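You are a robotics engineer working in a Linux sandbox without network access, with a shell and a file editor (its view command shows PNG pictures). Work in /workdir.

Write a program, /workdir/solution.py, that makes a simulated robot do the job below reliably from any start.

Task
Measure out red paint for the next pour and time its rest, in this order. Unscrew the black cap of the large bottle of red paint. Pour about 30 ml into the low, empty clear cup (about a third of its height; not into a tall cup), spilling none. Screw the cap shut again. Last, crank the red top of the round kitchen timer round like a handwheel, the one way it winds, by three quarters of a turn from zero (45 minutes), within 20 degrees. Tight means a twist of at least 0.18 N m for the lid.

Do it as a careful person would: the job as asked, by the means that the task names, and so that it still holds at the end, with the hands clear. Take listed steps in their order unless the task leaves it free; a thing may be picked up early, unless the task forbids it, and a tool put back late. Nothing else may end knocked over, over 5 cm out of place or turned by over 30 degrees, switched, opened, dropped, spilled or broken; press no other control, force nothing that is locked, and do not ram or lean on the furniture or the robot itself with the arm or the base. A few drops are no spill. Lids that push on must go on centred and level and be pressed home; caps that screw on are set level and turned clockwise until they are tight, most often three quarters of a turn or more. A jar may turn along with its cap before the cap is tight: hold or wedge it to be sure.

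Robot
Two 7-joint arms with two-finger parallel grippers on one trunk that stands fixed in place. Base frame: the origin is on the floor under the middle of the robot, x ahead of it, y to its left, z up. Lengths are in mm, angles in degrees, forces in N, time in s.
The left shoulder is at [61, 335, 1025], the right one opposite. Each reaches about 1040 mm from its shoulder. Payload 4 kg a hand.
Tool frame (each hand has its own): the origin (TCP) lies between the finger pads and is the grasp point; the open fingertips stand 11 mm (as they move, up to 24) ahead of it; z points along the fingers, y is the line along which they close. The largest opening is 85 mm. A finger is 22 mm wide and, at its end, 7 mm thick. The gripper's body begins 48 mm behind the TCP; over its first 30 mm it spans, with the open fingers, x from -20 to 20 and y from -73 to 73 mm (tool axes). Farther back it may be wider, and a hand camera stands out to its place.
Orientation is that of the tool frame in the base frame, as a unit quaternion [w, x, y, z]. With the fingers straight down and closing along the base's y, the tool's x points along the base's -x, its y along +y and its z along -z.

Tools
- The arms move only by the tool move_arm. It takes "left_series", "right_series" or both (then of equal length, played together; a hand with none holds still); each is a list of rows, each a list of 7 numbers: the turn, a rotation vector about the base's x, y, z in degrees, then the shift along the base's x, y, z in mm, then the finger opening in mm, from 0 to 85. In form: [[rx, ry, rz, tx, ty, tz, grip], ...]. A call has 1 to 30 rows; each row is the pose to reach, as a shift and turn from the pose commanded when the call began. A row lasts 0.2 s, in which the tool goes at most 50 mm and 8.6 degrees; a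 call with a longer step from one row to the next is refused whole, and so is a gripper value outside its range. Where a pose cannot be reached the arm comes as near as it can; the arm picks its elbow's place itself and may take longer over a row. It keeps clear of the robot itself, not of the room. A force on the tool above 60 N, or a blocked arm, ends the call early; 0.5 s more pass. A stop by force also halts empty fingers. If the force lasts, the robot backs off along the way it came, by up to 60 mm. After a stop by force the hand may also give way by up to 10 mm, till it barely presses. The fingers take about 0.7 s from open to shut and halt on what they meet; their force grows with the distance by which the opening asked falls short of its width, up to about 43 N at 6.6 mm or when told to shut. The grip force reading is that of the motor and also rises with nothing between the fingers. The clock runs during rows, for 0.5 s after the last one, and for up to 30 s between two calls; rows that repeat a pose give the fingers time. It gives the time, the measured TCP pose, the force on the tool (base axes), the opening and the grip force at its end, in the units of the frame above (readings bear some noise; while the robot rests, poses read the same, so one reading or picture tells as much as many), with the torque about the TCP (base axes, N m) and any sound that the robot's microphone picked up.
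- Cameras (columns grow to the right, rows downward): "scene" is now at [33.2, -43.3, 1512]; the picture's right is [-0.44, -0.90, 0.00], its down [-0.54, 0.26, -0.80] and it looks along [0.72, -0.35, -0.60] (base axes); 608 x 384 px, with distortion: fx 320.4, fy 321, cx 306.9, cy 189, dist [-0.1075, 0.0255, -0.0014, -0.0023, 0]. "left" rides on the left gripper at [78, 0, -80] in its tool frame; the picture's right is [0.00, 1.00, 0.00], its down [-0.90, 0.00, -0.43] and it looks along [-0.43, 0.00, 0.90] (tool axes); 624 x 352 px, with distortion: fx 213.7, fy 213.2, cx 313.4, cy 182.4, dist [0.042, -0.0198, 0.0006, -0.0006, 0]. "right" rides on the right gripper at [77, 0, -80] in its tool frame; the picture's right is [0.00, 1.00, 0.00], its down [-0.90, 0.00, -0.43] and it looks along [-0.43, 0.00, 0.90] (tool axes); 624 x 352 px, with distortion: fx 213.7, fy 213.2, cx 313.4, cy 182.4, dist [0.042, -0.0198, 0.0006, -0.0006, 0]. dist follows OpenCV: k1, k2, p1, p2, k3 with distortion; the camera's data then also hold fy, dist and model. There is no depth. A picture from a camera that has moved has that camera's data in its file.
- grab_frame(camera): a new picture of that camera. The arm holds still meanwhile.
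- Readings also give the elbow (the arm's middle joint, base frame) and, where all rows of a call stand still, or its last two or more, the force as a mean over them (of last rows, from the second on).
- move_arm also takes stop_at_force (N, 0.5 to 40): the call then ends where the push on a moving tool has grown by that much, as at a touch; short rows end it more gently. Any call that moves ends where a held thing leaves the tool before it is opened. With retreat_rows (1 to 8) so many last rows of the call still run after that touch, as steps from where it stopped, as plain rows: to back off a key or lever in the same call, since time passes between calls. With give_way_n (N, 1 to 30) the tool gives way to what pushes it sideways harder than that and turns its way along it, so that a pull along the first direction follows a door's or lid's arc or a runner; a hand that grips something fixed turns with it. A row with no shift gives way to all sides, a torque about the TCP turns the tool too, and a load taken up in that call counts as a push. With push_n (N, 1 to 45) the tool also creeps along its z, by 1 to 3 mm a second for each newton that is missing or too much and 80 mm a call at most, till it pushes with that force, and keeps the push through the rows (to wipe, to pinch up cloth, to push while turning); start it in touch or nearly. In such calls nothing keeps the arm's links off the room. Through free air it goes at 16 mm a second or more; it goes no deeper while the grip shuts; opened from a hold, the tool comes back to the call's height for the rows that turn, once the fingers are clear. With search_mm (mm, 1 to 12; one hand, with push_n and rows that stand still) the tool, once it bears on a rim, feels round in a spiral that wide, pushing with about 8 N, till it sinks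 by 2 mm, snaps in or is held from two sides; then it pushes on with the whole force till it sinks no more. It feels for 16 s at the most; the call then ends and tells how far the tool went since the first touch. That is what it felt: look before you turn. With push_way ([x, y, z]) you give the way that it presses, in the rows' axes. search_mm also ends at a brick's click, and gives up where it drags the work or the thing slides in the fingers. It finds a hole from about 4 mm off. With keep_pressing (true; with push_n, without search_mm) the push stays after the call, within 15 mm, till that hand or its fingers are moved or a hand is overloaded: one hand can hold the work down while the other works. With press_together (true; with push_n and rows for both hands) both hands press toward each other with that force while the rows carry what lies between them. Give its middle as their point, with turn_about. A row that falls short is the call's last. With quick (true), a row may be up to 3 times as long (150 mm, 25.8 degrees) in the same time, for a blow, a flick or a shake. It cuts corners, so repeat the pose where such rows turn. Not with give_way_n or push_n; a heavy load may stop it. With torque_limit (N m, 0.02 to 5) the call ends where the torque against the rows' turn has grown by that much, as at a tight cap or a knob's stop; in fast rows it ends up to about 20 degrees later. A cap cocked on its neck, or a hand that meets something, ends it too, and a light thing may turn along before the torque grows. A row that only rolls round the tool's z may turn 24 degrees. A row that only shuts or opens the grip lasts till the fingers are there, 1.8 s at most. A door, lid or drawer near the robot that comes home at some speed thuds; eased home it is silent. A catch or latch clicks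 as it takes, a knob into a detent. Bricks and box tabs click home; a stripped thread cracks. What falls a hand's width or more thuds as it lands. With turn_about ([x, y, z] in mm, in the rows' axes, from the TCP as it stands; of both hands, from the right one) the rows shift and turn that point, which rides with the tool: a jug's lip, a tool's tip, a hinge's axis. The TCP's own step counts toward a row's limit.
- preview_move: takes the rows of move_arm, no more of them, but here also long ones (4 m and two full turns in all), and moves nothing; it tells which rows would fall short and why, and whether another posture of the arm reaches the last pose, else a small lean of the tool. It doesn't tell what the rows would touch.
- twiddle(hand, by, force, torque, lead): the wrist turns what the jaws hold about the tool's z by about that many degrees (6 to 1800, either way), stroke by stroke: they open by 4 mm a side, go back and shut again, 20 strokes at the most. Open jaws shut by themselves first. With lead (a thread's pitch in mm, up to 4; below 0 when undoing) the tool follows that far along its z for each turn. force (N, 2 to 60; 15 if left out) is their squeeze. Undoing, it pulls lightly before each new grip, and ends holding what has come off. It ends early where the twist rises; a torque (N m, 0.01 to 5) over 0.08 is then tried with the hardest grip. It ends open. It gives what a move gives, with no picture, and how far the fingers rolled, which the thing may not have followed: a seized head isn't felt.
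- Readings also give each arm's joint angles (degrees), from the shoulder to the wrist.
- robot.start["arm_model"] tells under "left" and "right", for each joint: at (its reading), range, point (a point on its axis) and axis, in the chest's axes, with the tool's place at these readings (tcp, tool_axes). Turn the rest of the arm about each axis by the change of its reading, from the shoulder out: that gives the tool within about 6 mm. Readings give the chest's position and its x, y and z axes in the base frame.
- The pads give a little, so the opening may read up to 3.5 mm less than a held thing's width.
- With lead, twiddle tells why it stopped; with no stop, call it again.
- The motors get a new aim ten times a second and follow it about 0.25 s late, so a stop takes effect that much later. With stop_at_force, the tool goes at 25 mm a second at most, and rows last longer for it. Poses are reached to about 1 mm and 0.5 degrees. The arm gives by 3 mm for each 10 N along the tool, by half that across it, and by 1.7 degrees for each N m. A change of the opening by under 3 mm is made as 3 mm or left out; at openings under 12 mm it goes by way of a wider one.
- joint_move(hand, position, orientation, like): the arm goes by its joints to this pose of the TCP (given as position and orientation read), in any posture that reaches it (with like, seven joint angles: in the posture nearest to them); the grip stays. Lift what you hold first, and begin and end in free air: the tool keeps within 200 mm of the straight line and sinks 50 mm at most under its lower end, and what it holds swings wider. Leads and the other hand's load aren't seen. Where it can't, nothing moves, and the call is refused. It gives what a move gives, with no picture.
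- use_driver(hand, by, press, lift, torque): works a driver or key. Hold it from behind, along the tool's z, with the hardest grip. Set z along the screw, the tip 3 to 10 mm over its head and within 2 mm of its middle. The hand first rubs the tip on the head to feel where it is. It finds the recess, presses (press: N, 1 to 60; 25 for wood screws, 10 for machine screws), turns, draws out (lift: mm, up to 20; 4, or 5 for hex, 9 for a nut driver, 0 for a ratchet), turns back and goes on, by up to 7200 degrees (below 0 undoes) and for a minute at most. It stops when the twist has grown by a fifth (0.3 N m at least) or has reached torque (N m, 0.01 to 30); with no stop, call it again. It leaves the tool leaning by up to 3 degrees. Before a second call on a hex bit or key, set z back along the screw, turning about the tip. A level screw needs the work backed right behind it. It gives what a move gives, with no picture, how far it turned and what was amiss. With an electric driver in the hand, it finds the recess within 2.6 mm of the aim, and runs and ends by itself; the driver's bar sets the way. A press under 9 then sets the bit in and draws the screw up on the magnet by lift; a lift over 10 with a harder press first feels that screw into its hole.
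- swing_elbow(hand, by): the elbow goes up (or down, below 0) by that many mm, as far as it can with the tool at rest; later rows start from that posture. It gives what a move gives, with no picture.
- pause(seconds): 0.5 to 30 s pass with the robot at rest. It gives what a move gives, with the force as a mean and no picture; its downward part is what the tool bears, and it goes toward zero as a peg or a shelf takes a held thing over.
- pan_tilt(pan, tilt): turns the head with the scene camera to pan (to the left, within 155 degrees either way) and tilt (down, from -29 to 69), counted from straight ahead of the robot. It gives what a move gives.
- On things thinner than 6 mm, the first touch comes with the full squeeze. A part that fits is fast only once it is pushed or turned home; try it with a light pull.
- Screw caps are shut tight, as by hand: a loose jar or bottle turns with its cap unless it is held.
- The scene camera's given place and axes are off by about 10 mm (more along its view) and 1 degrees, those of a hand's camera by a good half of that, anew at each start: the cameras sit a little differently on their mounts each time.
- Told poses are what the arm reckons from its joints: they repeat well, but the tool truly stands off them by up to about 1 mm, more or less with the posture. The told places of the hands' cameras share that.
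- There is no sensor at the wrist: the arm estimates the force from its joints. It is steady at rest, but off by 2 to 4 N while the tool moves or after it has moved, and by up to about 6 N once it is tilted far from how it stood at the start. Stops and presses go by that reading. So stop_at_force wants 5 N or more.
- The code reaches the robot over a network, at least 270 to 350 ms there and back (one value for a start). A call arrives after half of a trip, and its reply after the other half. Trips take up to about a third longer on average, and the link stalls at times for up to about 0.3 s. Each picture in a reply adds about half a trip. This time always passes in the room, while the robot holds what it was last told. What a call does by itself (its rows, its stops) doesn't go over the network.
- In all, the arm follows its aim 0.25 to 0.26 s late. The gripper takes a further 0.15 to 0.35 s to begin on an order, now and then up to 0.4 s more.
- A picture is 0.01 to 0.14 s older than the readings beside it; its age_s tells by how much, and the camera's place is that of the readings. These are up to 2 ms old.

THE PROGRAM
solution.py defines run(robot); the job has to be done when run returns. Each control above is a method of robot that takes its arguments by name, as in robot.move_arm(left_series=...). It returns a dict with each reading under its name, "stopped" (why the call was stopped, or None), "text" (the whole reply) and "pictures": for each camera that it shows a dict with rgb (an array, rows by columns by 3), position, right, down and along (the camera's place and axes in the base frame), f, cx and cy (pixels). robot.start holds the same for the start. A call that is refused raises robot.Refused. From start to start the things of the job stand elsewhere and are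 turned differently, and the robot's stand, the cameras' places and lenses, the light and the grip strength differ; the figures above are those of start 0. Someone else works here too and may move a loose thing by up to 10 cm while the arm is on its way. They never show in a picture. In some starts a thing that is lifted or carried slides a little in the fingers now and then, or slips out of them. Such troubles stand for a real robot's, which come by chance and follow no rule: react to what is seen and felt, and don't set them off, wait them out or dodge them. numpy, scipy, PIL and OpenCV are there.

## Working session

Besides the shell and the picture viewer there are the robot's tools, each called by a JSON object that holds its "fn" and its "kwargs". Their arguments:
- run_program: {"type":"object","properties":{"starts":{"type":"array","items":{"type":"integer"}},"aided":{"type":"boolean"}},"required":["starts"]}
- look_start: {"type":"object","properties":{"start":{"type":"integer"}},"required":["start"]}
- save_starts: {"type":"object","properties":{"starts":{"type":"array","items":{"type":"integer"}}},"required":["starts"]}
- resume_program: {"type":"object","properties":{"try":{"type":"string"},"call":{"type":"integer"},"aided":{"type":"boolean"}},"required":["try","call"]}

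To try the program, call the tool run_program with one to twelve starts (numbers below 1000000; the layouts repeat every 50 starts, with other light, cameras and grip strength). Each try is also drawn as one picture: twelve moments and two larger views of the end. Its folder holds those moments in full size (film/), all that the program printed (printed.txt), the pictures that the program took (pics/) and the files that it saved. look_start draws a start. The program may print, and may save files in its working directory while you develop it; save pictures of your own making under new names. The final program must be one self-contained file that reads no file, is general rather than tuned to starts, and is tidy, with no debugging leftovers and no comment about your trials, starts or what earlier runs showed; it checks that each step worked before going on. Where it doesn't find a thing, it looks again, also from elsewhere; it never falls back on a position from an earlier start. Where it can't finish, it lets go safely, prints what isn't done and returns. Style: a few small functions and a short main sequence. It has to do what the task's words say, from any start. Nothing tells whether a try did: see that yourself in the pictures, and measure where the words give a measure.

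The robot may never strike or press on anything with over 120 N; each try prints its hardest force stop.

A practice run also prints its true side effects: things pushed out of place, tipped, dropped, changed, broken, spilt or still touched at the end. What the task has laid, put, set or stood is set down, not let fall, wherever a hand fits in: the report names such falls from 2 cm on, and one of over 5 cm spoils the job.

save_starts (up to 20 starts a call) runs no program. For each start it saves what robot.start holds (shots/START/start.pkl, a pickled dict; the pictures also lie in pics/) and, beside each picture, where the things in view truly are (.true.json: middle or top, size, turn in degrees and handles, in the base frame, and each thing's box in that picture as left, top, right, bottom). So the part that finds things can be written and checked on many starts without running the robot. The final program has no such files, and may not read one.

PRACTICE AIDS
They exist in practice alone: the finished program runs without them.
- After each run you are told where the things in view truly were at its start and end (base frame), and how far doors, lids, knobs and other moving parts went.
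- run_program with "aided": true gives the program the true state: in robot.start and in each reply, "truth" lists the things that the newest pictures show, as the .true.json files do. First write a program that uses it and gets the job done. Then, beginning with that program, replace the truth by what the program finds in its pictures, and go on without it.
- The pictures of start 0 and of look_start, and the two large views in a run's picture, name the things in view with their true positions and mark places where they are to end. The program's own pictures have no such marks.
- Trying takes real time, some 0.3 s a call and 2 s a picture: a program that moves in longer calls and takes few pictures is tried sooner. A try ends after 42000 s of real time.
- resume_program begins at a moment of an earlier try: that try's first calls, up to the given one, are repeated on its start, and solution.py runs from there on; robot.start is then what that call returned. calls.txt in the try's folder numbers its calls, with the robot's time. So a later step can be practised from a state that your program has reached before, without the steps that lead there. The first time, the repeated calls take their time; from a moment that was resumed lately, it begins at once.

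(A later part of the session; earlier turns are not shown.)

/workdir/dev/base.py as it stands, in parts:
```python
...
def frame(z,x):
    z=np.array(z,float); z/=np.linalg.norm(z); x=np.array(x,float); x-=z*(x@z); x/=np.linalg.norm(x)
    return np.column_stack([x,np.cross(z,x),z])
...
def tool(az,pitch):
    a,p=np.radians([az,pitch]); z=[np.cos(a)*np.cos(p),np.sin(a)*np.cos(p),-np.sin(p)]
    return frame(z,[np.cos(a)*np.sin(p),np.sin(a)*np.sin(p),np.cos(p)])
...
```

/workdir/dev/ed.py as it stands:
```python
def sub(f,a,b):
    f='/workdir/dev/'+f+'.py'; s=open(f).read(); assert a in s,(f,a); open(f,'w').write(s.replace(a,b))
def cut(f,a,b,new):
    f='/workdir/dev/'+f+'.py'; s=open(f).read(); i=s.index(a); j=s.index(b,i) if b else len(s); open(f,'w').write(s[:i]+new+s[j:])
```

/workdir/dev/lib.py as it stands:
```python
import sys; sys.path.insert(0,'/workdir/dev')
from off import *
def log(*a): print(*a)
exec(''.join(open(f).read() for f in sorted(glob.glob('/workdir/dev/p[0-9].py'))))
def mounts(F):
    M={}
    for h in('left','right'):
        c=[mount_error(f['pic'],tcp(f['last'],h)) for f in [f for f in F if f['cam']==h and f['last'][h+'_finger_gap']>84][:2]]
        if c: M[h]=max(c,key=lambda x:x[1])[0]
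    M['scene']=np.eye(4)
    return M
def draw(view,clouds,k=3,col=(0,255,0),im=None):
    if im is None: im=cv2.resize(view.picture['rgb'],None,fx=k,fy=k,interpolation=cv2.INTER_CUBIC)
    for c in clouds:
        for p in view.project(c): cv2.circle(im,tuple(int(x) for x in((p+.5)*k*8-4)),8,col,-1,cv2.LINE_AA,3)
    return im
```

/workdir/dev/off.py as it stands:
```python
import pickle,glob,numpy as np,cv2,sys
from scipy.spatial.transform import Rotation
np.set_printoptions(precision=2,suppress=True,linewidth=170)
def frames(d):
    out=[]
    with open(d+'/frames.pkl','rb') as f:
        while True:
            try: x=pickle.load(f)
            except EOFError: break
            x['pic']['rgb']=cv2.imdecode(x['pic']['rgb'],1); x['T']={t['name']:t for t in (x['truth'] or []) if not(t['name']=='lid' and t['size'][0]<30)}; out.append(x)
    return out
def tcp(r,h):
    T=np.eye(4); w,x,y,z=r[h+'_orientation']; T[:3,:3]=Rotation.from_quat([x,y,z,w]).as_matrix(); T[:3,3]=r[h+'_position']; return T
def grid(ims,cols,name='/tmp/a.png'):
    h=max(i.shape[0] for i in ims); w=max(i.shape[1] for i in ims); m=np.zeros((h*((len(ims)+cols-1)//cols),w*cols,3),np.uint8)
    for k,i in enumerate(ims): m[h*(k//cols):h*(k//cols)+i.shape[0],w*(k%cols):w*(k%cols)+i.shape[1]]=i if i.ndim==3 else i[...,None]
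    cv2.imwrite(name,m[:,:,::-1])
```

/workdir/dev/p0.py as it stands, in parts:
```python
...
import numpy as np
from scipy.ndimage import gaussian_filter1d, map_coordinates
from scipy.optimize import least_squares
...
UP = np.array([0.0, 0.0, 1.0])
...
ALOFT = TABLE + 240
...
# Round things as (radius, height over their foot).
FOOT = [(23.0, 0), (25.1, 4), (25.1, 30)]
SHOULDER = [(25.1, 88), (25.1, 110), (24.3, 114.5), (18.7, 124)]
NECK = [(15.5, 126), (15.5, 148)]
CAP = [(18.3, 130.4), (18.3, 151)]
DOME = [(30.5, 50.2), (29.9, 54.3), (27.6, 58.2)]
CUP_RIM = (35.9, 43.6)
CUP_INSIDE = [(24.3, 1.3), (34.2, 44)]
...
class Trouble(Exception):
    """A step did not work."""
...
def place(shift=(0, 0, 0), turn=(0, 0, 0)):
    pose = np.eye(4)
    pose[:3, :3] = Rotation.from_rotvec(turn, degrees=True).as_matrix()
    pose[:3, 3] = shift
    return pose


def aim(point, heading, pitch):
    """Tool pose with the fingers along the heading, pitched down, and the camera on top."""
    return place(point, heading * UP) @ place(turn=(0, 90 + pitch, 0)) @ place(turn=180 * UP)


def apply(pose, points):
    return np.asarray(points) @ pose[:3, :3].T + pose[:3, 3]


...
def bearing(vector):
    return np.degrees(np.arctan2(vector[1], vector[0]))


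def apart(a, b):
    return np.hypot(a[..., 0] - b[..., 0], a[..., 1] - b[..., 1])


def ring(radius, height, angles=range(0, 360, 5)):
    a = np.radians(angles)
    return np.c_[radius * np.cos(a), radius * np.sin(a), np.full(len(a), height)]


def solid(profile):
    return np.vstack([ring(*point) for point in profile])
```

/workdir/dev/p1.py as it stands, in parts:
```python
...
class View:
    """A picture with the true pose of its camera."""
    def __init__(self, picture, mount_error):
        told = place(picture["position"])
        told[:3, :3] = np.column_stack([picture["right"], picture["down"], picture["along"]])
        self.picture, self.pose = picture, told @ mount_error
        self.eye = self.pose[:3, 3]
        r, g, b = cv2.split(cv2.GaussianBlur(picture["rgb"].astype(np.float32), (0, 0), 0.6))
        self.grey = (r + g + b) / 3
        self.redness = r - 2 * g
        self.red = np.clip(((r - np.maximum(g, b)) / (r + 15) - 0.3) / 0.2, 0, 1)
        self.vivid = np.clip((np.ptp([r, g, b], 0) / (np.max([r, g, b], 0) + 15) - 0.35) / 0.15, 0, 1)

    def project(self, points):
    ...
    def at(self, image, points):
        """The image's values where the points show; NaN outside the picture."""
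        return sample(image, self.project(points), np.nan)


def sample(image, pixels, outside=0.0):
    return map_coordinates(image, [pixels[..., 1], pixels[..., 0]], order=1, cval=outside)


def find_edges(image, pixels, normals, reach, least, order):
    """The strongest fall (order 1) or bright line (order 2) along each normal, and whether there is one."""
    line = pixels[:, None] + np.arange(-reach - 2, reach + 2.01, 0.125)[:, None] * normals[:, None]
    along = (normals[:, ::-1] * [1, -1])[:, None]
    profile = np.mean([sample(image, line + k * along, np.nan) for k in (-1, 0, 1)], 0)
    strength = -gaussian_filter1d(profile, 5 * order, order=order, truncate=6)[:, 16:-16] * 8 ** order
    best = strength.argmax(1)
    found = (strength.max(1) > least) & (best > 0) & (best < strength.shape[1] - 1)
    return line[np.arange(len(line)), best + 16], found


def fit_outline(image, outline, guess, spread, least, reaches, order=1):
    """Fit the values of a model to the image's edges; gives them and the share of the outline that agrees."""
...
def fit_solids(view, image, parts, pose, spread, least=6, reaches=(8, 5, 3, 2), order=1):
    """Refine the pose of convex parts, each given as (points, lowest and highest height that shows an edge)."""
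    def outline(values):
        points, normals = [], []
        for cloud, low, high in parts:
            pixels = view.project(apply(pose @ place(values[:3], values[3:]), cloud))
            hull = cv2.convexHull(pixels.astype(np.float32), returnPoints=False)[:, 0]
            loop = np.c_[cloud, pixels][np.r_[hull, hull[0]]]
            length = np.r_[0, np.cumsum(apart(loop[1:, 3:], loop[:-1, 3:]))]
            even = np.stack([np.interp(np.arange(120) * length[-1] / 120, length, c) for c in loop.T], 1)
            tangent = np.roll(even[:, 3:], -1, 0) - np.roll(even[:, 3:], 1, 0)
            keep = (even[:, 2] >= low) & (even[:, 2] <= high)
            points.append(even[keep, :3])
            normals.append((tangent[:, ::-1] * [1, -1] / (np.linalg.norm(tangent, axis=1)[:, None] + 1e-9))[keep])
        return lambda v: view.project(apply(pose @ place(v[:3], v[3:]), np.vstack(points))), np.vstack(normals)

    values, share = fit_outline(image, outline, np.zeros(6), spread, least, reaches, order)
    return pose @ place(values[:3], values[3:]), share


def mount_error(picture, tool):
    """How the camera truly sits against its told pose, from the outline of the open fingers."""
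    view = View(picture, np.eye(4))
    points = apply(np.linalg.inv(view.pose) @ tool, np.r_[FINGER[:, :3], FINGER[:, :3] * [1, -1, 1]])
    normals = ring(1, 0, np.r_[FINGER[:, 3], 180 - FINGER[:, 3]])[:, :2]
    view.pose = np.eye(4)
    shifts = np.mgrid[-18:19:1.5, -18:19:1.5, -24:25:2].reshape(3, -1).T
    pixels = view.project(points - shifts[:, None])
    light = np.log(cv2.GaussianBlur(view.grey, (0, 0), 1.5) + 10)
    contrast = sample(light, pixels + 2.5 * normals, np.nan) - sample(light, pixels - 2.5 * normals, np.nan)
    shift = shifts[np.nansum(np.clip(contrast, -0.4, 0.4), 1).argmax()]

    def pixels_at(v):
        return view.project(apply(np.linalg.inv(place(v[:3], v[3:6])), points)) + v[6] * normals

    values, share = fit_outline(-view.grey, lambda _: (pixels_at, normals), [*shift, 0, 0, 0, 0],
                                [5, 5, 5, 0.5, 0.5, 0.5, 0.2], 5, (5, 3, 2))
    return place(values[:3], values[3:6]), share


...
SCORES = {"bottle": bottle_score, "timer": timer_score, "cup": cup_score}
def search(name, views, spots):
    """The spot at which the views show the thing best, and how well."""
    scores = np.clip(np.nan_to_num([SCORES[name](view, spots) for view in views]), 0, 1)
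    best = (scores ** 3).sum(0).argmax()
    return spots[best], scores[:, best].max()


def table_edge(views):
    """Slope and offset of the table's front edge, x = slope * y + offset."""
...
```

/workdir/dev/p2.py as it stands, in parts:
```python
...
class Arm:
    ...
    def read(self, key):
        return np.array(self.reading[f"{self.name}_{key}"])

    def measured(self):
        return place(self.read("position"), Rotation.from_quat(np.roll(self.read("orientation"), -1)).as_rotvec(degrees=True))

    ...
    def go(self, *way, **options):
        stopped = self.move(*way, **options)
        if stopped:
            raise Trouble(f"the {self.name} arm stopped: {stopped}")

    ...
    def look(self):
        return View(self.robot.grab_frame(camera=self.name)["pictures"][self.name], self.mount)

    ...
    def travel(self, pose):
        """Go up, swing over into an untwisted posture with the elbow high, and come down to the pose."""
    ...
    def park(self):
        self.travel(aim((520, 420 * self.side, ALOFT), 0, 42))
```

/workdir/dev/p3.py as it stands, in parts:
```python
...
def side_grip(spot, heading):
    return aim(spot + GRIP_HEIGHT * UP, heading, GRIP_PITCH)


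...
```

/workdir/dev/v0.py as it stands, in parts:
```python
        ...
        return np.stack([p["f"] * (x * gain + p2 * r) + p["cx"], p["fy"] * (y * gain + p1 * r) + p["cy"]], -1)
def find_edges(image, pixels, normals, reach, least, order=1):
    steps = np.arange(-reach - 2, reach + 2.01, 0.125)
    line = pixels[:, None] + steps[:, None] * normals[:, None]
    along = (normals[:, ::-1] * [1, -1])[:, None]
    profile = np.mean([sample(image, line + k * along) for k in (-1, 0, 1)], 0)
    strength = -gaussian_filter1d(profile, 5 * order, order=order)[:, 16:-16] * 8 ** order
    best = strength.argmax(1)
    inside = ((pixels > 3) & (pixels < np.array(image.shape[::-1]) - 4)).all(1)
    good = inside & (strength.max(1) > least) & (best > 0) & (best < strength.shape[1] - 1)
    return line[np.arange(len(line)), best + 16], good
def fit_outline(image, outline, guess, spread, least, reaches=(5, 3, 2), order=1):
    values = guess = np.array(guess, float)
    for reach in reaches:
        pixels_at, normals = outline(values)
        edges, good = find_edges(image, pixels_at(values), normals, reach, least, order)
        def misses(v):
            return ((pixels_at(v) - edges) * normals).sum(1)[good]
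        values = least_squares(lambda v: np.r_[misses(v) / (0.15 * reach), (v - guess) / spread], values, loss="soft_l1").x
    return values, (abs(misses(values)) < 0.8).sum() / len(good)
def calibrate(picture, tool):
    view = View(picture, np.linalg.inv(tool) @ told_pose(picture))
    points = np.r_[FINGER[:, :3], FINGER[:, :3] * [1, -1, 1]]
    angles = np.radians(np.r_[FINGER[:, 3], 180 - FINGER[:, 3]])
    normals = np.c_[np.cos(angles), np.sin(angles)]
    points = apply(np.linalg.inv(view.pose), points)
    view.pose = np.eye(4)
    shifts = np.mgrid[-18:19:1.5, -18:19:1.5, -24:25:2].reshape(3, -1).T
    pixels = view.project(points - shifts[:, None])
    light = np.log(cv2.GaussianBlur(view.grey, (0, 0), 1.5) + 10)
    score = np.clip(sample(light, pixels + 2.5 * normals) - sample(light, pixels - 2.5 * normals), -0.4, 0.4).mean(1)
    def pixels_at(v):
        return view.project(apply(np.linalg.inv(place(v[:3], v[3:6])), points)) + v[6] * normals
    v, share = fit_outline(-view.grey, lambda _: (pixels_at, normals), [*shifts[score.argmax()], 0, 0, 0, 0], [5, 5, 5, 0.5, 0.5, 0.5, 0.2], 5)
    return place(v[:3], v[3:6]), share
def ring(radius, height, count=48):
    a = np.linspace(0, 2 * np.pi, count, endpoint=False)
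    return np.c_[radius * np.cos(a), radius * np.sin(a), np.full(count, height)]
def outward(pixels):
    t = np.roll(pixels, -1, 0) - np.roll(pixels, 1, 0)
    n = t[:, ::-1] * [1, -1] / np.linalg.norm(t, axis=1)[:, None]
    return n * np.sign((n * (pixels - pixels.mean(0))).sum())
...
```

```bash
cd /workdir && python3 - <<'E'
exec(open('dev/lib.py').read())
F=frames('runs/014_start1'); M=mounts(F); N={f['n']:f for f in F}
ims=[]
for n in (41,50,97,113):
    f=N[n]; v=View(f['pic'],M['right']); tool=tcp(f['last'],'right')
    g=tool@place((0,0,152),(180,0,0))
    P,sh=fit_solids(v,-v.grey,[(solid(CAP),0,999)],g,[4,.5,4,.3,4,.01],reaches=(12,8,5,3,2))
    H=np.linalg.inv(tool)@P
    print(n,apply(H,[0,0,141]),np.degrees(H[:2,2]),round(sh,2),'true',apply(np.linalg.inv(tool),f['T']['lid']['centre']))
    ims.append(draw(v,[apply(P,solid(CAP))],4)[600:1200,1000:1560])
for n in (50,86,95,114): ims.append(N[n]['pic']['rgb'][:,32:592])
ims=ims[:3]+[ims[3],np.vstack(ims[4:6])[:,:],np.vstack(ims[6:8])]
grid(ims,3)
E
```

```text
41 [-1.54 -0.21 11.14] [-2.02  0.05] 0.19 true [ 0.17  0.46 11.5 ]
50 [ 6.9   0.23 -0.27] [-22.19  -2.49] 0.52 true [-0.07 -0.09 10.87]
97 [ 7.   -0.09 -0.01] [-22.25  -2.32] 0.52 true [-0.08 -0.43 11.2 ]
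113 [ 8.14  0.87 -2.07] [-7.98  0.37] 0.59 true [-0.49  0.84  6.1 ]
```

View /tmp/a.png

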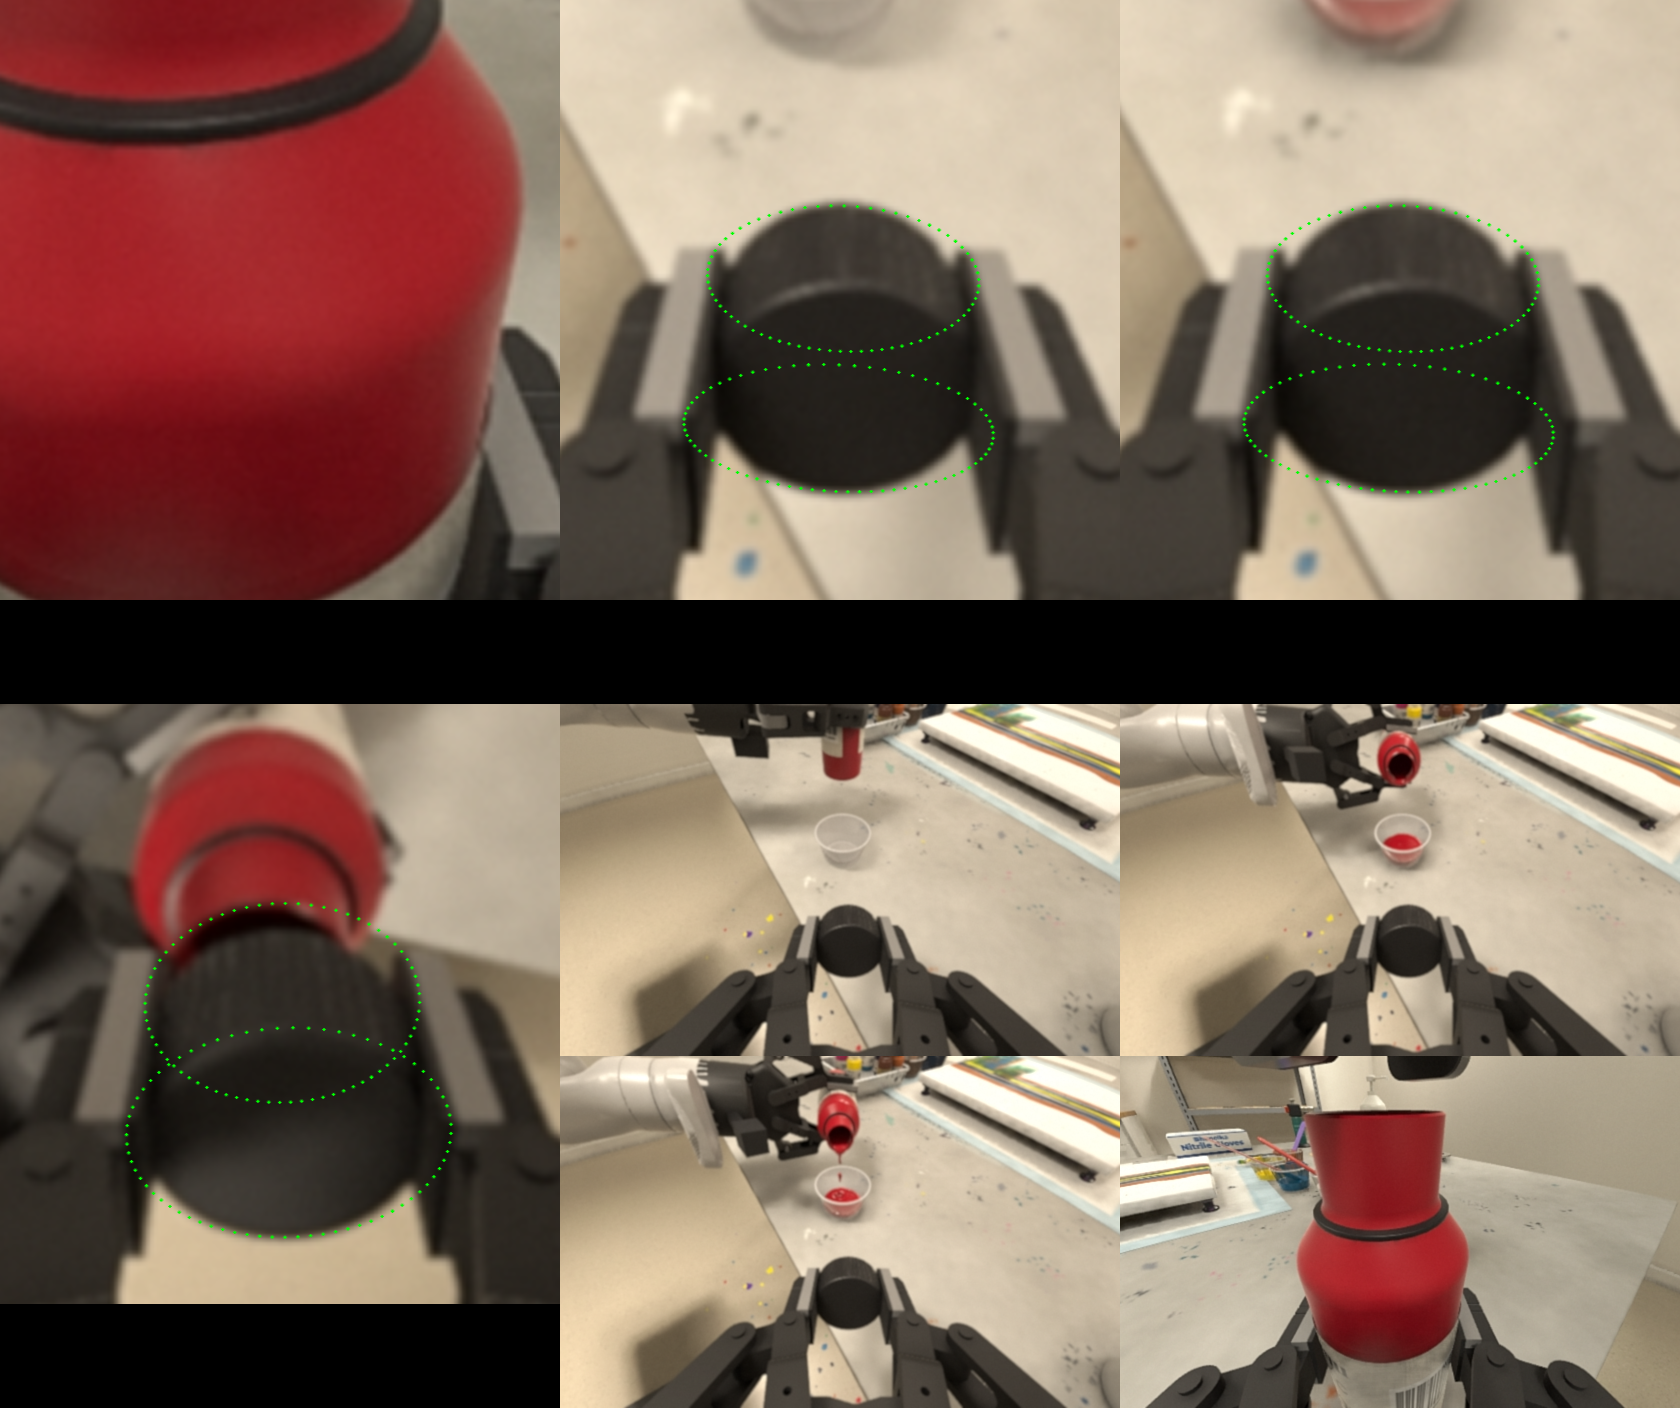

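```bash
cd /workdir && cat > dev/fitprof.py <<'E'
exec(open('dev/lib.py').read())
# edge points of bottle in upright frames -> radius by height using silhouettes
import matplotlib; matplotlib.use('Agg'); import matplotlib.pyplot as plt
E
python3 -c "import matplotlib" 2>&1 | tail -1; cat > dev/fitprof.py <<'E'
exec(open('dev/lib.py').read())
D=[]
for d in sys.argv[1:]:
    F=frames(d); M=mounts(F)
    for f in F:
        t=f['T'].get('large paint bottle')
        if not t or t['tilt'] or f['cam']=='scene' or t['centre'][2]!=854: continue
        v=View(f['pic'],M[f['cam']]); c=np.array([*t['centre'][:2],780.])
        if apart(v.eye,c)>220 or v.eye[2]>1000: continue
        l=f['T'].get('lid'); capped=bool(l and abs(l['centre'][2]-921)<22 and apart(np.array(l['centre']),c)<9)
        if capped and l['centre'][2]!=921: continue
        D.append((v,c,capped,d,f['n']))
print(len(D))
ZS=np.array([95,100,105,108,110,112,114,116,118,120,122.])
def model(g,v,c,capped):
    # g: radii at ZS, neck r, label z, collar r,z, top z, foot r, label low z
    R=g[:len(ZS)]; nr,lz,cr,cz,tz,lo=g[len(ZS):]
    d=apart(v.eye,c); a0=np.radians(bearing(v.eye-c)); ze=v.eye[2]-780; P=[];S=[]
    def add(r,z,a,s):
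        r,z,a=np.broadcast_arrays(r,z,a); p=v.project(c+np.c_[r*np.cos(a0+a),r*np.sin(a0+a),z]); t=np.gradient(p,axis=0); t/=np.linalg.norm(t,axis=1)[:,None]
        P.append(p); S.append(s*t[:,::-1]*[-1,1])
    z=np.arange(95,121,.5); r=np.interp(z,ZS,R); dr=np.interp(z,ZS,np.gradient(R,ZS))
    a=np.arccos(np.clip((r+dr*(ze-z))/d,-1,1))
    add(r,z,a,1); add(r,z,-a,-1)
    arc=np.radians(np.arange(-55,56,4.))
    add(R[0],lz,arc,1); add(cr,cz,arc,-1)
    if not capped:
        z=np.arange(130,147,.5); a=np.arccos(nr/d); add(nr,z,a,1); add(nr,z,-a,-1); add(nr,tz,arc,-1)
    if d>120: add(R[0],lo,arc,-1)
    return np.vstack(P),np.vstack(S)
g=np.r_[np.interp(ZS,[88,110,114.5,124],[25.1,25.1,24.5,19.5]),15.1,92,18.6,124.7,148,28]; n=len(g)
x=np.r_[g,np.zeros(3*len(D))]
for reach in (8,4,2):
    E=[]
    for k,(v,c,cp,_,_) in enumerate(D):
        p,s=model(x[:n],v,c+x[n+3*k:n+3*k+3],cp); e,ok=find_edges(v.redness,p,s,reach,6,1); E.append((e,s,ok))
    def res(x):
        o=[((model(x[:n],v,c+x[n+3*k:n+3*k+3],cp)[0]-E[k][0])*E[k][1]).sum(1)[E[k][2]]/0.5 for k,(v,c,cp,_,_) in enumerate(D)]
        return np.r_[np.concatenate(o),x[n:]/.3,np.diff(np.gradient(x[:len(ZS)],ZS),2)*30]
    x=least_squares(res,x,loss='soft_l1',max_nfev=8).x
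    print(x[:n],np.median(abs(res(x)))*.5,np.mean([e[2].mean() for e in E]))
for k,d in enumerate(D): print(d[3][5:],d[4],d[2],round(apart(d[0].eye,d[1])),x[n+3*k:n+3*k+3])
E
python3 dev/fitprof.py runs/014_start1 runs/013_start1 runs/012_start4 runs/012_start7 runs/010_start{1,3,5,8}
```

```text
ModuleNotFoundError: No module named 'matplotlib'
23
[ 25.3   24.93  25.08  25.07  25.12  25.12  24.81  24.05  22.83  21.35  20.47  15.    92.34  17.87 125.63 148.55  28.38] 0.33292194891083166 0.9625888933857536
[ 25.29  24.67  25.    25.01  24.98  25.03  24.82  24.11  22.74  21.28  20.27  14.95  92.8   18.41 125.94 148.71  30.33] 0.24270460829231896 0.9654305908880666
[ 25.26  24.68  24.9   25.    24.98  24.99  24.82  24.13  22.76  21.26  20.13  14.94  92.81  18.33 125.91 148.76  30.3 ] 0.2470079259478041 0.9529378179925994
014_start1 20 True 126 [0.36 0.4  0.09]
014_start1 23 True 56 [ 0.28 -0.12 -0.1 ]
014_start1 30 True 58 [-0.15 -0.22  0.16]
014_start1 33 True 55 [-0.01 -0.18  0.1 ]
014_start1 41 False 56 [ 0.01 -0.14 -0.16]
014_start1 104 False 56 [0.33 0.35 0.05]
014_start1 106 False 57 [-0.51  0.16  0.05]
014_start1 109 False 56 [0.29 0.56 0.09]
014_start1 114 False 56 [0.28 0.53 0.06]
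014_start1 124 True 56 [0.19 0.58 0.12]
014_start1 129 True 56 [-0.2   0.19 -0.27]
014_start1 131 True 56 [-0.23  0.1  -0.2 ]
014_start1 134 True 57 [-0.23  0.13 -0.  ]
013_start1 20 True 126 [0.2  0.24 0.38]
013_start1 23 True 55 [ 0.49 -0.58 -0.07]
012_start4 20 True 149 [ 0.1   0.06 -0.65]
012_start4 23 True 99 [-0.11 -0.43 -0.6 ]
012_start4 26 True 70 [-0.84 -0.18  0.33]
012_start7 20 True 144 [-0.32  0.04 -0.67]
012_start7 23 True 94 [-0.73 -0.04 -0.59]
012_start7 26 True 65 [-0.71 -0.02 -0.02]
012_start7 34 True 208 [-0.52  0.59 -0.48]
012_start7 37 True 142 [-0.68 -0.83 -0.1 ]
```

```bash
cd /workdir && python3 - <<'E'
exec(open('dev/ed.py').read())
sub('p0','FOOT = [(23.0, 0), (25.1, 4), (25.1, 30)]','FOOT = [(23.0, 0), (25.0, 4), (25.0, 30)]')
sub('p0','[(25.1, 88), (25.1, 110), (24.3, 114.5), (18.7, 124)]','[(25.0, 92.3), (25.0, 112), (24.8, 114), (24.1, 116), (22.8, 118), (21.3, 120)]')
sub('p0','[(15.5, 126), (15.5, 148)]','[(14.95, 126), (14.95, 148)]')
sub('p1','each given as (points, lowest and highest height that shows an edge)','each given as its points and a test for where its outline shows')
sub('p1','for cloud, low, high in parts','for cloud, shows in parts')
sub('p1','keep = (even[:, 2] >= low) & (even[:, 2] <= high)','keep = shows(*even[:, 1:3].T)')
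sub('p1','''def mount_error''','''PARTS = {
    "foot": (solid(FOOT), lambda y, z: z < 25),
    "shoulder": (solid(SHOULDER), lambda y, z: z < 119),
    "neck": (solid(NECK), lambda y, z: abs(z - 138) < 9),
    "cap": (solid(CAP), lambda y, z: abs(y) < 14),
    "dome": (solid(DOME), lambda y, z: z > 0),
    "rim": (ring(*CUP_RIM), lambda y, z: z > 0),
}


def mount_error''')
sub('p1','for cloud, shows in parts','for cloud, shows in map(PARTS.get, parts)')
sub('p1','Refine the pose of convex parts, each given as its points and a test for where its outline shows','Refine the pose of a thing from the outlines of its convex parts')
E
cat > dev/theld.py <<'E'
exec(open('dev/lib.py').read())
for d in sys.argv[1:]:
    F=frames(d); M=mounts(F)
    for f in F:
        if f['cam']=='scene': continue
        v=View(f['pic'],M[f['cam']]); tool=tcp(f['last'],f['cam']); t=f['T'].get('large paint bottle'); l=f['T'].get('lid'); I=np.linalg.inv(tool)
        if t and np.linalg.norm(t['centre']-tool[:3,3])<25:
            capped=l and np.linalg.norm(np.array(l['centre'])-t['centre'])<75
            P,sh=fit_solids(v,v.redness,['shoulder']+['neck']*(not capped),tool@np.linalg.inv(side_grip(0,0)),[4,2,6,2,5,.01],reaches=(16,10,5,3,2))
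            print(f['n'],'bottle',bool(capped),apply(P,74*UP)-t['centre'],'tilt',t['tilt'],np.degrees(P[:2,2]),round(sh,2),apply(P,141*UP)-l['centre'] if capped else '')
        elif l and np.linalg.norm(l['centre']-tool[:3,3])<25 and (f['n']%10==0 or 'pour' not in f['who']):
            P,sh=fit_solids(v,-v.grey,['cap'],tool@place((0,0,152),(180,0,0)),[4,.5,4,.3,4,.01],reaches=(12,8,5,3,2))
            H=I@P; print(f['n'],'cap',apply(H,[0,0,141]),np.degrees(H[:2,2]),round(sh,2),'true',apply(I,l['centre']))
E
python3 dev/theld.py runs/014_start1 runs/013_start1
```

```text
23 bottle True [-1.12  0.03  0.02] tilt 0 [ 2.43 -0.28] 0.83 [ 1.72 -0.3  -0.05]
26 bottle True [-7.51  6.91 10.34] tilt 3 [ 16.19 -14.69] 0.37 [ 14.42 -12.27   5.27]
28 bottle True [-7.85  8.    9.58] tilt 3 [ 17.15 -15.69] 0.36 [ 15.21 -13.36   3.81]
30 bottle True [-1.41  1.05  0.17] tilt 0 [ 2.37 -2.26] 0.94 [ 1.35 -1.59  0.06]
33 bottle True [-0.9   0.52  0.23] tilt 0 [ 1.54 -1.17] 0.86 [ 0.9  -0.85  0.19]
41 bottle False [-0.2  -0.03 -0.05] tilt 0 [ 0.22 -0.11] 0.89 
42 cap [ 0.69 -0.2  13.05] [ 7.92 -0.03] 0.91 true [ 0.17  0.45 12.5 ]
50 cap [-2.97  0.93 13.91] [0.05 0.26] 1.0 true [-0.07 -0.09 10.87]
51 bottle False [-0.85  0.15  0.72] tilt 0 [ 0.22 -0.16] 0.9 
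90 cap [-2.81  0.59 14.19] [0.11 0.15] 1.0 true [ 0.01 -0.43 11.15]
102 bottle False [-0.65  0.89  0.42] tilt 0 [ 0.41 -0.44] 0.88 
104 bottle False [0.08 0.66 0.22] tilt 0 [ 0.36 -0.4 ] 0.89 
106 bottle False [-0.85  0.39  0.15] tilt 0 [ 0.51 -0.3 ] 0.9 
109 bottle False [0.12 0.82 0.29] tilt 0 [ 0.15 -0.28] 0.89 
113 cap [5.38 0.62 2.32] [4.02 0.15] 0.77 true [-0.49  0.84  6.1 ]
114 bottle False [0.14 0.74 0.23] tilt 0 [ 0.12 -0.21] 0.89 
116 bottle False [-0.16  1.    0.24] tilt 0 [ 0.64 -0.56] 0.75 
124 bottle True [-0.65  1.3   0.33] tilt 0 [ 1.42 -1.22] 0.86 [ 1.01 -0.12  0.29]
127 bottle True [-1.24  0.37  0.22] tilt 0 [ 2.52 -0.35] 0.76 [ 1.71 -0.04  0.15]
129 bottle True [-1.77  0.44 -0.18] tilt 0 [ 2.76 -0.47] 0.87 [ 1.46 -0.11 -0.26]
131 bottle True [-1.51  0.13 -0.19] tilt 0 [2.3  0.03] 0.92 [ 1.18  0.16 -0.25]
134 bottle True [-1.56  0.47  0.07] tilt 0 [ 2.3  -0.58] 0.86 [ 1.12 -0.2   0.01]
23 bottle True [-0.9  -0.38  0.01] tilt 0 [ 2.42 -0.36] 0.84 [ 0.94 -0.8  -0.06]
26 bottle True [-9.32 12.02 10.  ] tilt 3 [ 17.59 -21.91] 0.3 [ 14.25 -16.6    1.39]
28 bottle True [-14.86  16.8    9.12] tilt 4 [ 26.71 -27.32] 0.32 [ 19.38 -18.15  -7.96]
36 bottle False [ 0.02  0.89 -0.28] tilt 2 [-1.87  0.21] 0.88 
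37 cap [ 0.46 -0.38 12.89] [ 4.98 -0.12] 0.86 true [-0.21 -0.4  13.4 ]
```

```bash
cd /workdir && python3 - <<'E'
exec(open('dev/ed.py').read())
cut('p1','def find_edges','def mount_error','''def find_edges(image, pixels, normals, reach, least, order=1):
    """The strongest fall (order 1) or bright line (order 2) along each normal, and whether there is one."""
    line = pixels[:, None] + np.arange(-reach - 2, reach + 2.01, 0.125)[:, None] * normals[:, None]
    along = (normals[:, ::-1] * [1, -1])[:, None]
    profile = np.mean([sample(image, line + k * along, np.nan) for k in (-1, 0, 1)], 0)
    strength = -gaussian_filter1d(profile, 5 * order, order=order, truncate=6)[:, 16:-16] * 8 ** order
    best = strength.argmax(1)
    found = (strength.max(1) > least) & (best > 0) & (best < strength.shape[1] - 1)
    return line[np.arange(len(line)), best + 16], found


def fit_outlines(outlines, guess, spread, reaches):
    """Fit the values of a model to the picture's edges; gives them and the share of the outlines that agrees.

    For given values, outlines lists: their pixels as a function of the values, their normals, the image in which
    they show, and how they show there.
    """
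    values = guess = np.array(guess, float)
    for reach in reaches:
        matches = [(pixels_at, normals, *find_edges(image, pixels_at(values), normals, reach, *kind))
                   for pixels_at, normals, image, kind in outlines(values)]

        def misses(v):
            return np.concatenate([((at(v) - edges) * normals).sum(1)[found] for at, normals, edges, found in matches])

        values = least_squares(lambda v: np.r_[misses(v) / (0.15 * reach), (v - guess) / spread], values,
                               loss="soft_l1", x_scale=spread, max_nfev=12).x
    return values, (abs(misses(values)) < 1).sum() / (sum(len(match[1]) for match in matches) + 1)


# Convex parts: their points, where (y, z) their outline shows, in which image, and how (least strength, order).
PARTS = {
    "foot": (solid(FOOT), lambda y, z: z < 25, "redness", (6, 1)),
    "shoulder": (solid(SHOULDER), lambda y, z: z < 119, "redness", (6, 1)),
    "neck": (solid(NECK), lambda y, z: abs(z - 138) < 9, "redness", (6, 1)),
    "cap": (solid(CAP), lambda y, z: z > 133, "darkness", (6, 1)),
    "held cap": (solid(CAP), lambda y, z: abs(y) < 14, "darkness", (6, 1)),
    "dome": (solid(DOME), lambda y, z: z > 0, "redness", (6, 1)),
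    "rim": (ring(*CUP_RIM), lambda y, z: z > 0, "grey", (0.5, 2)),
}


def fit_parts(view, names, pose, spread, reaches=(8, 5, 3, 2)):
    """Refine the pose of a thing from the outlines of its parts."""
    def pixels(values, points):
        return view.project(apply(pose @ place(values[:3], values[3:]), points))

    def outline(values, cloud, shows, image, kind):
        flat = pixels(values, cloud)
        hull = cv2.convexHull(flat.astype(np.float32), returnPoints=False)[:, 0]
        loop = np.c_[cloud, flat][np.r_[hull, hull[0]]]
        length = np.r_[0, np.cumsum(apart(loop[1:, 3:], loop[:-1, 3:]))]
        even = np.stack([np.interp(np.arange(120) * length[-1] / 120, length, c) for c in loop.T], 1)
        tangent = np.roll(even[:, 3:], -1, 0) - np.roll(even[:, 3:], 1, 0)
        normals = tangent[:, ::-1] * [1, -1] / (np.linalg.norm(tangent, axis=1)[:, None] + 1e-9)
        keep = shows(even[:, 1], even[:, 2])
        return lambda v: pixels(v, even[keep, :3]), normals[keep], getattr(view, image), kind

    values, share = fit_outlines(lambda v: [outline(v, *PARTS[name]) for name in names], np.zeros(6), spread, reaches)
    return pose @ place(values[:3], values[3:]), share


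''')
sub('p1','''fit_outline(-view.grey, lambda _: (pixels_at, normals), [*shift, 0, 0, 0, 0],
                                [5, 5, 5, 0.5, 0.5, 0.5, 0.2], 5, (5, 3, 2))''','''fit_outlines(lambda _: [(pixels_at, normals, view.darkness, (5, 1))], [*shift, 0, 0, 0, 0],
                                 [5, 5, 5, 0.5, 0.5, 0.5, 0.2], (5, 3, 2))''')
sub('p1','''        self.redness =''','''        self.darkness = -self.grey
        self.redness =''')
E
cat > /tmp/t.py <<'E'
exec(open('dev/lib.py').read())
D=[]
for d,ns in (('runs/014_start1',(20,23,33,124,134)),('runs/012_start4',(23,26)),('runs/012_start7',(23,26))):
    F=frames(d); M=mounts(F); N={f['n']:f for f in F}
    for n in ns:
        f=N[n]; v=View(f['pic'],M[f['cam']]); P,sh=fit_parts(v,['shoulder'],place([*f['T']['large paint bottle']['centre'][:2],780]),[3,3,.3,.01,.01,.01])
        c=P[:3,3]; d_=apart(v.eye,c); a0=np.radians(bearing(v.eye-c)); o=[]
        for z in (133,137,141,145,148,149.5):
            rr=[]
            for s in (1,-1):
                r=np.arange(16,20,.02); a=a0+s*np.arccos(r/d_); g=np.mean([v.at(v.grey,c+np.c_[r*np.cos(a),r*np.sin(a),r*0+z+k]) for k in(-.5,0,.5)],0)
                rr.append(r[np.argmax(gaussian_filter1d(g,6,order=1))])
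            o.append(np.mean(rr))
        print(d[5:],n,round(d_),round(v.eye[2]-780),np.array(o))
        if n in(26,33): D.append(cv2.resize(np.clip(f['pic']['rgb'][:180,180:450]*2.,0,255).astype(np.uint8),None,fx=2.2,fy=2.2,interpolation=cv2.INTER_CUBIC))
grid(D,3)
E
python3 /tmp/t.py
```

```text
014_start1 20 126 159 [18.11 18.26 18.2  18.33 18.31 18.2 ]
014_start1 23 56 150 [18.53 18.17 18.18 18.2  18.2  18.07]
014_start1 33 55 150 [18.17 17.87 18.18 18.18 18.18 18.04]
014_start1 124 55 150 [18.16 18.19 18.21 18.2  18.21 18.  ]
014_start1 134 57 150 [18.6  18.18 18.18 18.21 18.2  18.09]
012_start4 23 100 144 [18.33 18.34 18.38 18.39 18.28 18.19]
012_start4 26 69 166 [18.06 18.13 18.1  18.92 18.11 18.02]
012_start7 23 94 145 [18.13 18.1  18.18 18.19 18.19 17.62]
012_start7 26 64 166 [18.08 18.07 18.09 18.02 18.1  17.98]
```

View /tmp/a.png

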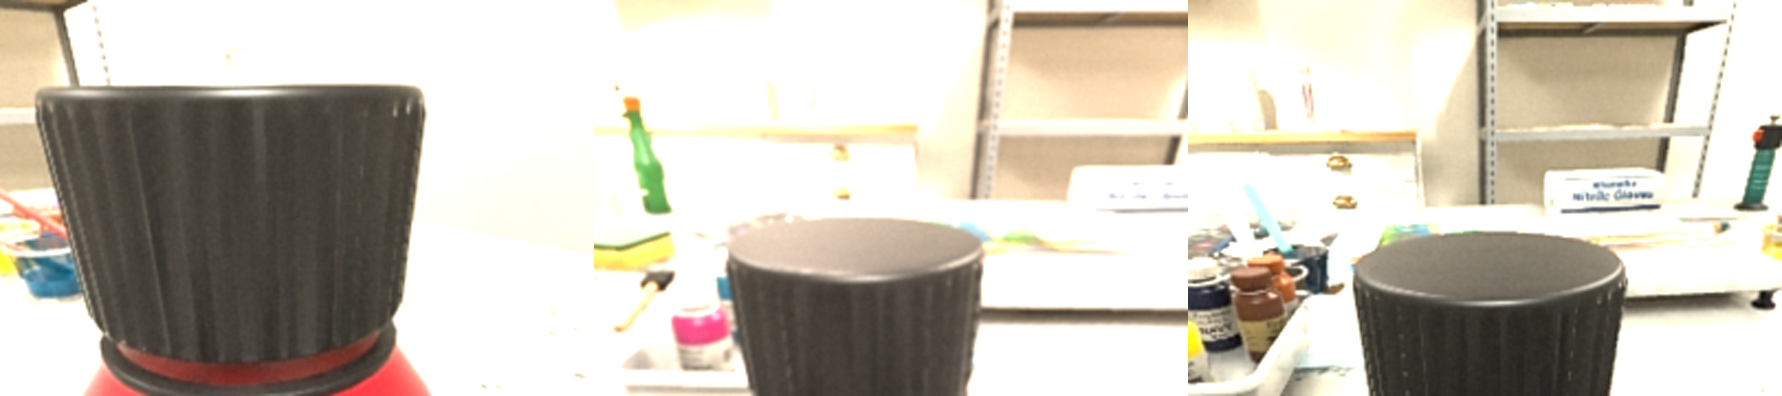

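```bash
cd /workdir && python3 - <<'E'
exec(open('dev/ed.py').read())
sub('p0','CAP = [(18.3, 130.4), (18.3, 151)]','CAP = [(17.9, 130.4), (18.17, 131.5), (18.17, 149), (17.7, 150.6), (16.9, 151.2)]')
E
cp dev/p4.py dev/old_p4.txt
cat > dev/p4.py <<'E'
# ---------------------------------------------------------------- finding and measuring

def lookouts(arm):
    """Poses from which a hand's camera overlooks the table; the first is the parking pose."""
    return [aim((x, y * arm.side, ALOFT), -inward * arm.side, pitch)
            for x, y, inward, pitch in ((520, 420, 0, 42), (520, 130, 20, 42), (660, 420, 30, 35), (660, 0, 35, 35))]


def survey(bench, arms):
    """Calibrate the hand cameras, then find the table's edge and the three things."""
    for arm in arms:
        arm.go(place(np.array([480, 400 * arm.side, 1080]) - arm.pose[:3, 3]) @ arm.pose)
    views = []
    for arm in arms:
        arm.park()
        shots = []
        for pose in lookouts(arm)[1::-1]:
            arm.go(pose, pose)
            picture = arm.look().picture
            shots.append((*mount_error(picture, arm.measured()), picture))
        arm.mount = max(shots, key=lambda shot: shot[1])[0]
        log('mount', arm.name, [(s[0][:3, 3].round(1), round(s[1], 2)) for s in shots])  # DEBUG
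        views += [View(picture, arm.mount) for _, _, picture in shots]
    bench.edge = table_edge(views)
    for name in SCORES:
        bench.places[name], score = search(name, views, bench.spots(name))
        log('survey', name, bench.places[name], score)  # DEBUG
        if score < 0.6:
            look_around(bench, arms, name)


def look_around(bench, arms, name):
    """Search the whole table for a thing, from one place after another."""
    views = []
    for arm in arms:
        for pose in lookouts(arm):
            arm.travel(pose)
            views.append(arm.look())
        arm.park()
    bench.places[name], score = search(name, views, bench.spots(name))
    log('look_around', name, bench.places[name], score)  # DEBUG
    if score < 0.5:
        raise Trouble(f"the {name} is not to be seen")


def locate(bench, view, name):
    """The exact place of a thing that stands within 13 cm of where it was, or None."""
    parts, reaches = {"bottle": (["foot", "shoulder"], (12, 8, 5, 3, 2)), "timer": (["dome"], (8, 5, 3, 2)),
                      "cup": (["rim"], (4, 3, 2))}[name]
    spots = bench.spots(name)
    for radius in (15, 130):
        spot, score = search(name, [view], spots[apart(spots, bench.places[name]) < radius])
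        pose, share = fit_parts(view, parts, place(spot), STANDING, reaches)
        log('locate', name, radius, spot, round(score, 2), pose[:3, 3].round(1), round(share, 2))  # DEBUG
        if score > 0.55 and share > 0.55:
            return pose[:3, 3]
    return None


def still_there(bench, arm, name):
    """Look for a thing again and note its place; tells whether it stands about where it did."""
    before, spot = bench.places[name], locate(bench, arm.look(), name)
    if spot is None:
        look_around(bench, [arm], name)
        return False
    bench.places[name] = spot
    return apart(spot, before) < 15


def approach(bench, arm, name, way):
    """Go through the poses toward a thing, looking at each; gives up when the thing has been moved."""
    for pose in way:
        (arm.travel if pose is way[0] else arm.go)(pose)
        if not still_there(bench, arm, name):
            return False
    return True


def in_hand(arm):
    """Measure anew how the held thing sits between the pads; gives its pose in the base frame."""
    view, tool = arm.look(), arm.measured()
    fits = []
    for slide in sorted(np.mgrid[-18:19:6, :1, -12:13:6].reshape(3, -1).T, key=np.linalg.norm):
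        fits.append(fit_parts(view, arm.parts, tool @ place(slide) @ arm.load, GRIPPED, (12, 8, 5, 3, 2)))
        if fits[-1][1] > 0.7:
            break
    pose, share = max(fits, key=lambda fit: fit[1])
    if share < 0.45:
        raise Trouble(f"the {arm.name} hand's load is not to be seen")
    arm.load = np.linalg.inv(tool) @ pose
    log('in_hand', arm.parts, len(fits), round(share, 2), 'mid', apply(pose, 74 * UP).round(1), 'cap', apply(pose, 141 * UP).round(1), 'lean', np.degrees(pose[:2, 2]).round(1), 'in tool', apply(arm.load, 141 * UP).round(1), np.degrees(arm.load[:3, 2]).round(1))  # DEBUG
    return pose


def paint_in(view, cup):
    """Millilitres in the cup, from how high the red stands on its far wall."""
    (r0, z0), (r1, z1) = CUP_INSIDE
    heights = np.arange(z0, z1 - 4, 0.2)
    radii = np.interp(heights, (z0, z1), (r0, r1))
    far = bearing(cup - view.eye) + np.arange(-60, 61, 5)
    wall = cup + np.array([ring(r, z, far) for r, z in zip(radii, heights)])
    redness = view.at(view.redness, wall)
    red = view.at(view.red, wall) > 0.5
    if red[:10].mean() < 0.2:
        return 0.0
    half = (np.median(redness[red]) + np.percentile(redness, 15)) / 2
    top = min(int(np.percentile((redness > half).sum(0), 45)), len(heights) - 1)
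    return np.pi * (heights[top] - z0) * (r0 ** 2 + r0 * radii[top] + radii[top] ** 2) / 3000


def read_scale(view, timer):
    """Bearing of one of the dial's numerals, which stand 60 apart, and of the base's red mark (None if hidden)."""
    angles = bearing(view.eye - timer) + np.arange(-60, 60)

    def relief(image, radius, heights):
        band = np.mean([view.at(image, timer + ring(radius, z, angles)) for z in heights], 0)
        return band - median_filter(band, 41, mode="mirror")

    ink, mark = relief(view.darkness, 30.5, range(43, 48)), relief(view.redness + view.grey, 31, range(24, 31))
    numeral = np.degrees(np.angle(ink @ np.exp(6j * np.radians(angles)))) / 6
    log('scale', round(numeral, 1), round(abs(ink @ np.exp(6j * np.radians(angles)))), round(angles[mark.argmax()], 1), round(mark.max(), 1))  # DEBUG
    return numeral, angles[mark.argmax()] if mark.max() > 20 else None


E
sed -i 's/import gaussian_filter1d, map_coordinates/import gaussian_filter1d, map_coordinates, median_filter/; s/^BULK = .*/&\n# How far a fit may shift and turn a thing that stands on the table, and one between the pads.\nSTANDING, GRIPPED = [5, 5, 0.01, 0.01, 0.01, 0.01], [4, 1, 4, 1, 2, 0.01]/' dev/p0.py
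cat > dev/theld.py <<'E'
exec(open('dev/lib.py').read())
import time
class A: name='x'
for d in sys.argv[1:]:
    F=frames(d); M=mounts(F)
    for f in F:
        if f['cam']=='scene': continue
        v=View(f['pic'],M[f['cam']]); tool=tcp(f['last'],f['cam']); t=f['T'].get('large paint bottle'); l=f['T'].get('lid'); I=np.linalg.inv(tool)
        a=A(); a.look=lambda:v; a.measured=lambda:tool; out=[]; log=lambda *x:out.extend(x[2:4]); t0=time.time()
        try:
          if t and np.linalg.norm(t['centre']-tool[:3,3])<30:
            capped=l and np.linalg.norm(np.array(l['centre'])-t['centre'])<75
            a.parts=['shoulder','cap' if capped else 'neck']; a.load=np.linalg.inv(side_grip(0,0)); P=in_hand(a)
            print(f['n'],'bottle',bool(capped),*out,apply(P,74*UP)-t['centre'],'tilt',t['tilt'],np.degrees(P[:2,2]),apply(P,141*UP)-l['centre'] if capped else '',round(time.time()-t0,1))
          elif l and np.linalg.norm(l['centre']-tool[:3,3])<30 and f['last'][f['cam']+'_finger_gap']<40 and (f['n']%20==0 or 'pour' not in f['who'] and 'dose' not in f['who']):
            a.parts=['held cap']; a.load=np.linalg.inv(aim(151*UP,0,90)); in_hand(a)
            H=a.load; print(f['n'],'cap',*out,apply(H,[0,0,141]),np.degrees(H[:2,2]),'true',apply(I,l['centre']),l['tilt'],round(np.degrees(np.arccos((tool@H)[2,2])),1))
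        except Trouble as e: print(f['n'],e)
E
python3 dev/theld.py runs/014_start1 runs/013_start1
python3 - <<'E'
exec(open('/workdir/dev/lib.py').read())
for d in ('runs/012_start4','runs/012_start7'):
    F=frames(d); M=mounts(F)
    for f in F[10:12]:
        v=View(f['pic'],M[f['cam']]); c=fit_parts(v,['dome'],place([*f['T']['dial']['centre'][:2],780]),STANDING)[0][:3,3]; read_scale(v,c)
E
```

```text
23 bottle True 1 0.81 [ 0.23 -0.23 -0.06] tilt 0 [-0.05  0.15] [ 0.17 -0.06 -0.06] 0.0
26 bottle True 2 0.75 [0.12 0.21 0.19] tilt 3 [-2.39  1.88] [0.33 0.41 0.09] 0.1
28 bottle True 2 0.75 [ 0.27  0.85 -0.1 ] tilt 3 [-2.43  1.91] [ 0.42  0.08 -0.19] 0.1
30 bottle True 1 0.72 [-0.28 -0.03  0.09] tilt 0 [ 0.19 -0.16] [-0.06 -0.22  0.09] 0.0
33 bottle True 1 0.87 [ 0.09 -0.22 -0.01] tilt 0 [-0.18  0.11] [-0.12 -0.09 -0.01] 0.0
41 bottle False 1 0.88 [-0.2  -0.03 -0.06] tilt 0 [ 0.23 -0.11]  0.0
42 cap 1 0.86 [ 2.49 -0.17 10.21] [ 5.31 -0.04] true [ 0.17  0.45 12.5 ] 0 5.2
51 bottle False 1 0.89 [-0.85  0.14  0.71] tilt 0 [ 0.23 -0.16]  0.0
102 bottle False 1 0.87 [-0.64  0.87  0.41] tilt 0 [ 0.38 -0.41]  0.0
104 bottle False 1 0.89 [0.09 0.66 0.21] tilt 0 [ 0.34 -0.39]  0.0
106 bottle False 1 0.88 [-0.85  0.39  0.15] tilt 0 [ 0.5  -0.29]  0.0
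109 bottle False 1 0.88 [0.12 0.82 0.29] tilt 0 [ 0.15 -0.27]  0.0
113 cap 1 0.76 [ 7.23  0.56 -0.21] [3.28 0.14] true [-0.49  0.84  6.1 ] 1 3.1
114 bottle False 1 0.88 [0.14 0.74 0.23] tilt 0 [ 0.12 -0.22]  0.0
116 bottle False 1 0.75 [-0.18  1.02  0.23] tilt 0 [ 0.68 -0.61]  0.0
124 bottle True 1 0.89 [0.34 0.54 0.07] tilt 0 [-0.3   0.09] [-0.01  0.64  0.07] 0.0
127 bottle True 1 0.82 [0.14 0.04 0.24] tilt 0 [-0.1   0.21] [0.03 0.29 0.24] 0.0
129 bottle True 1 0.83 [-0.27  0.09 -0.23] tilt 0 [-0.04  0.14] [-0.31  0.25 -0.23] 0.0
131 bottle True 1 0.84 [-0.3   0.08 -0.22] tilt 0 [-0.01  0.12] [-0.31  0.22 -0.22] 0.0
134 bottle True 1 0.84 [-0.28  0.05 -0.  ] tilt 0 [-0.05  0.14] [-0.34  0.21 -0.  ] 0.0
23 bottle True 1 0.81 [ 0.39 -0.76 -0.04] tilt 0 [0.03 0.29] [-0.57 -0.42 -0.04] 0.0
26 bottle True 2 0.74 [-0.37  0.54 -0.19] tilt 3 [-2.52  2.  ] [-0.32 -0.12 -0.3 ] 0.1
28 bottle True 2 0.74 [-0.35  0.56 -0.17] tilt 4 [-2.55  2.23] [-0.33  0.17 -0.29] 0.1
36 bottle False 1 0.88 [ 0.01  0.89 -0.28] tilt 2 [-1.86  0.21]  0.0
37 cap 1 0.85 [ 2.37 -0.45 10.02] [ 3.45 -0.23] true [-0.21 -0.4  13.4 ] 1 3.8
scale 8.0 527 -169.5 67.5
scale 7.4 568 -169.7 55.3
scale -23.1 1180 168.4 1.7
scale -22.3 812 184.8 1.5
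```

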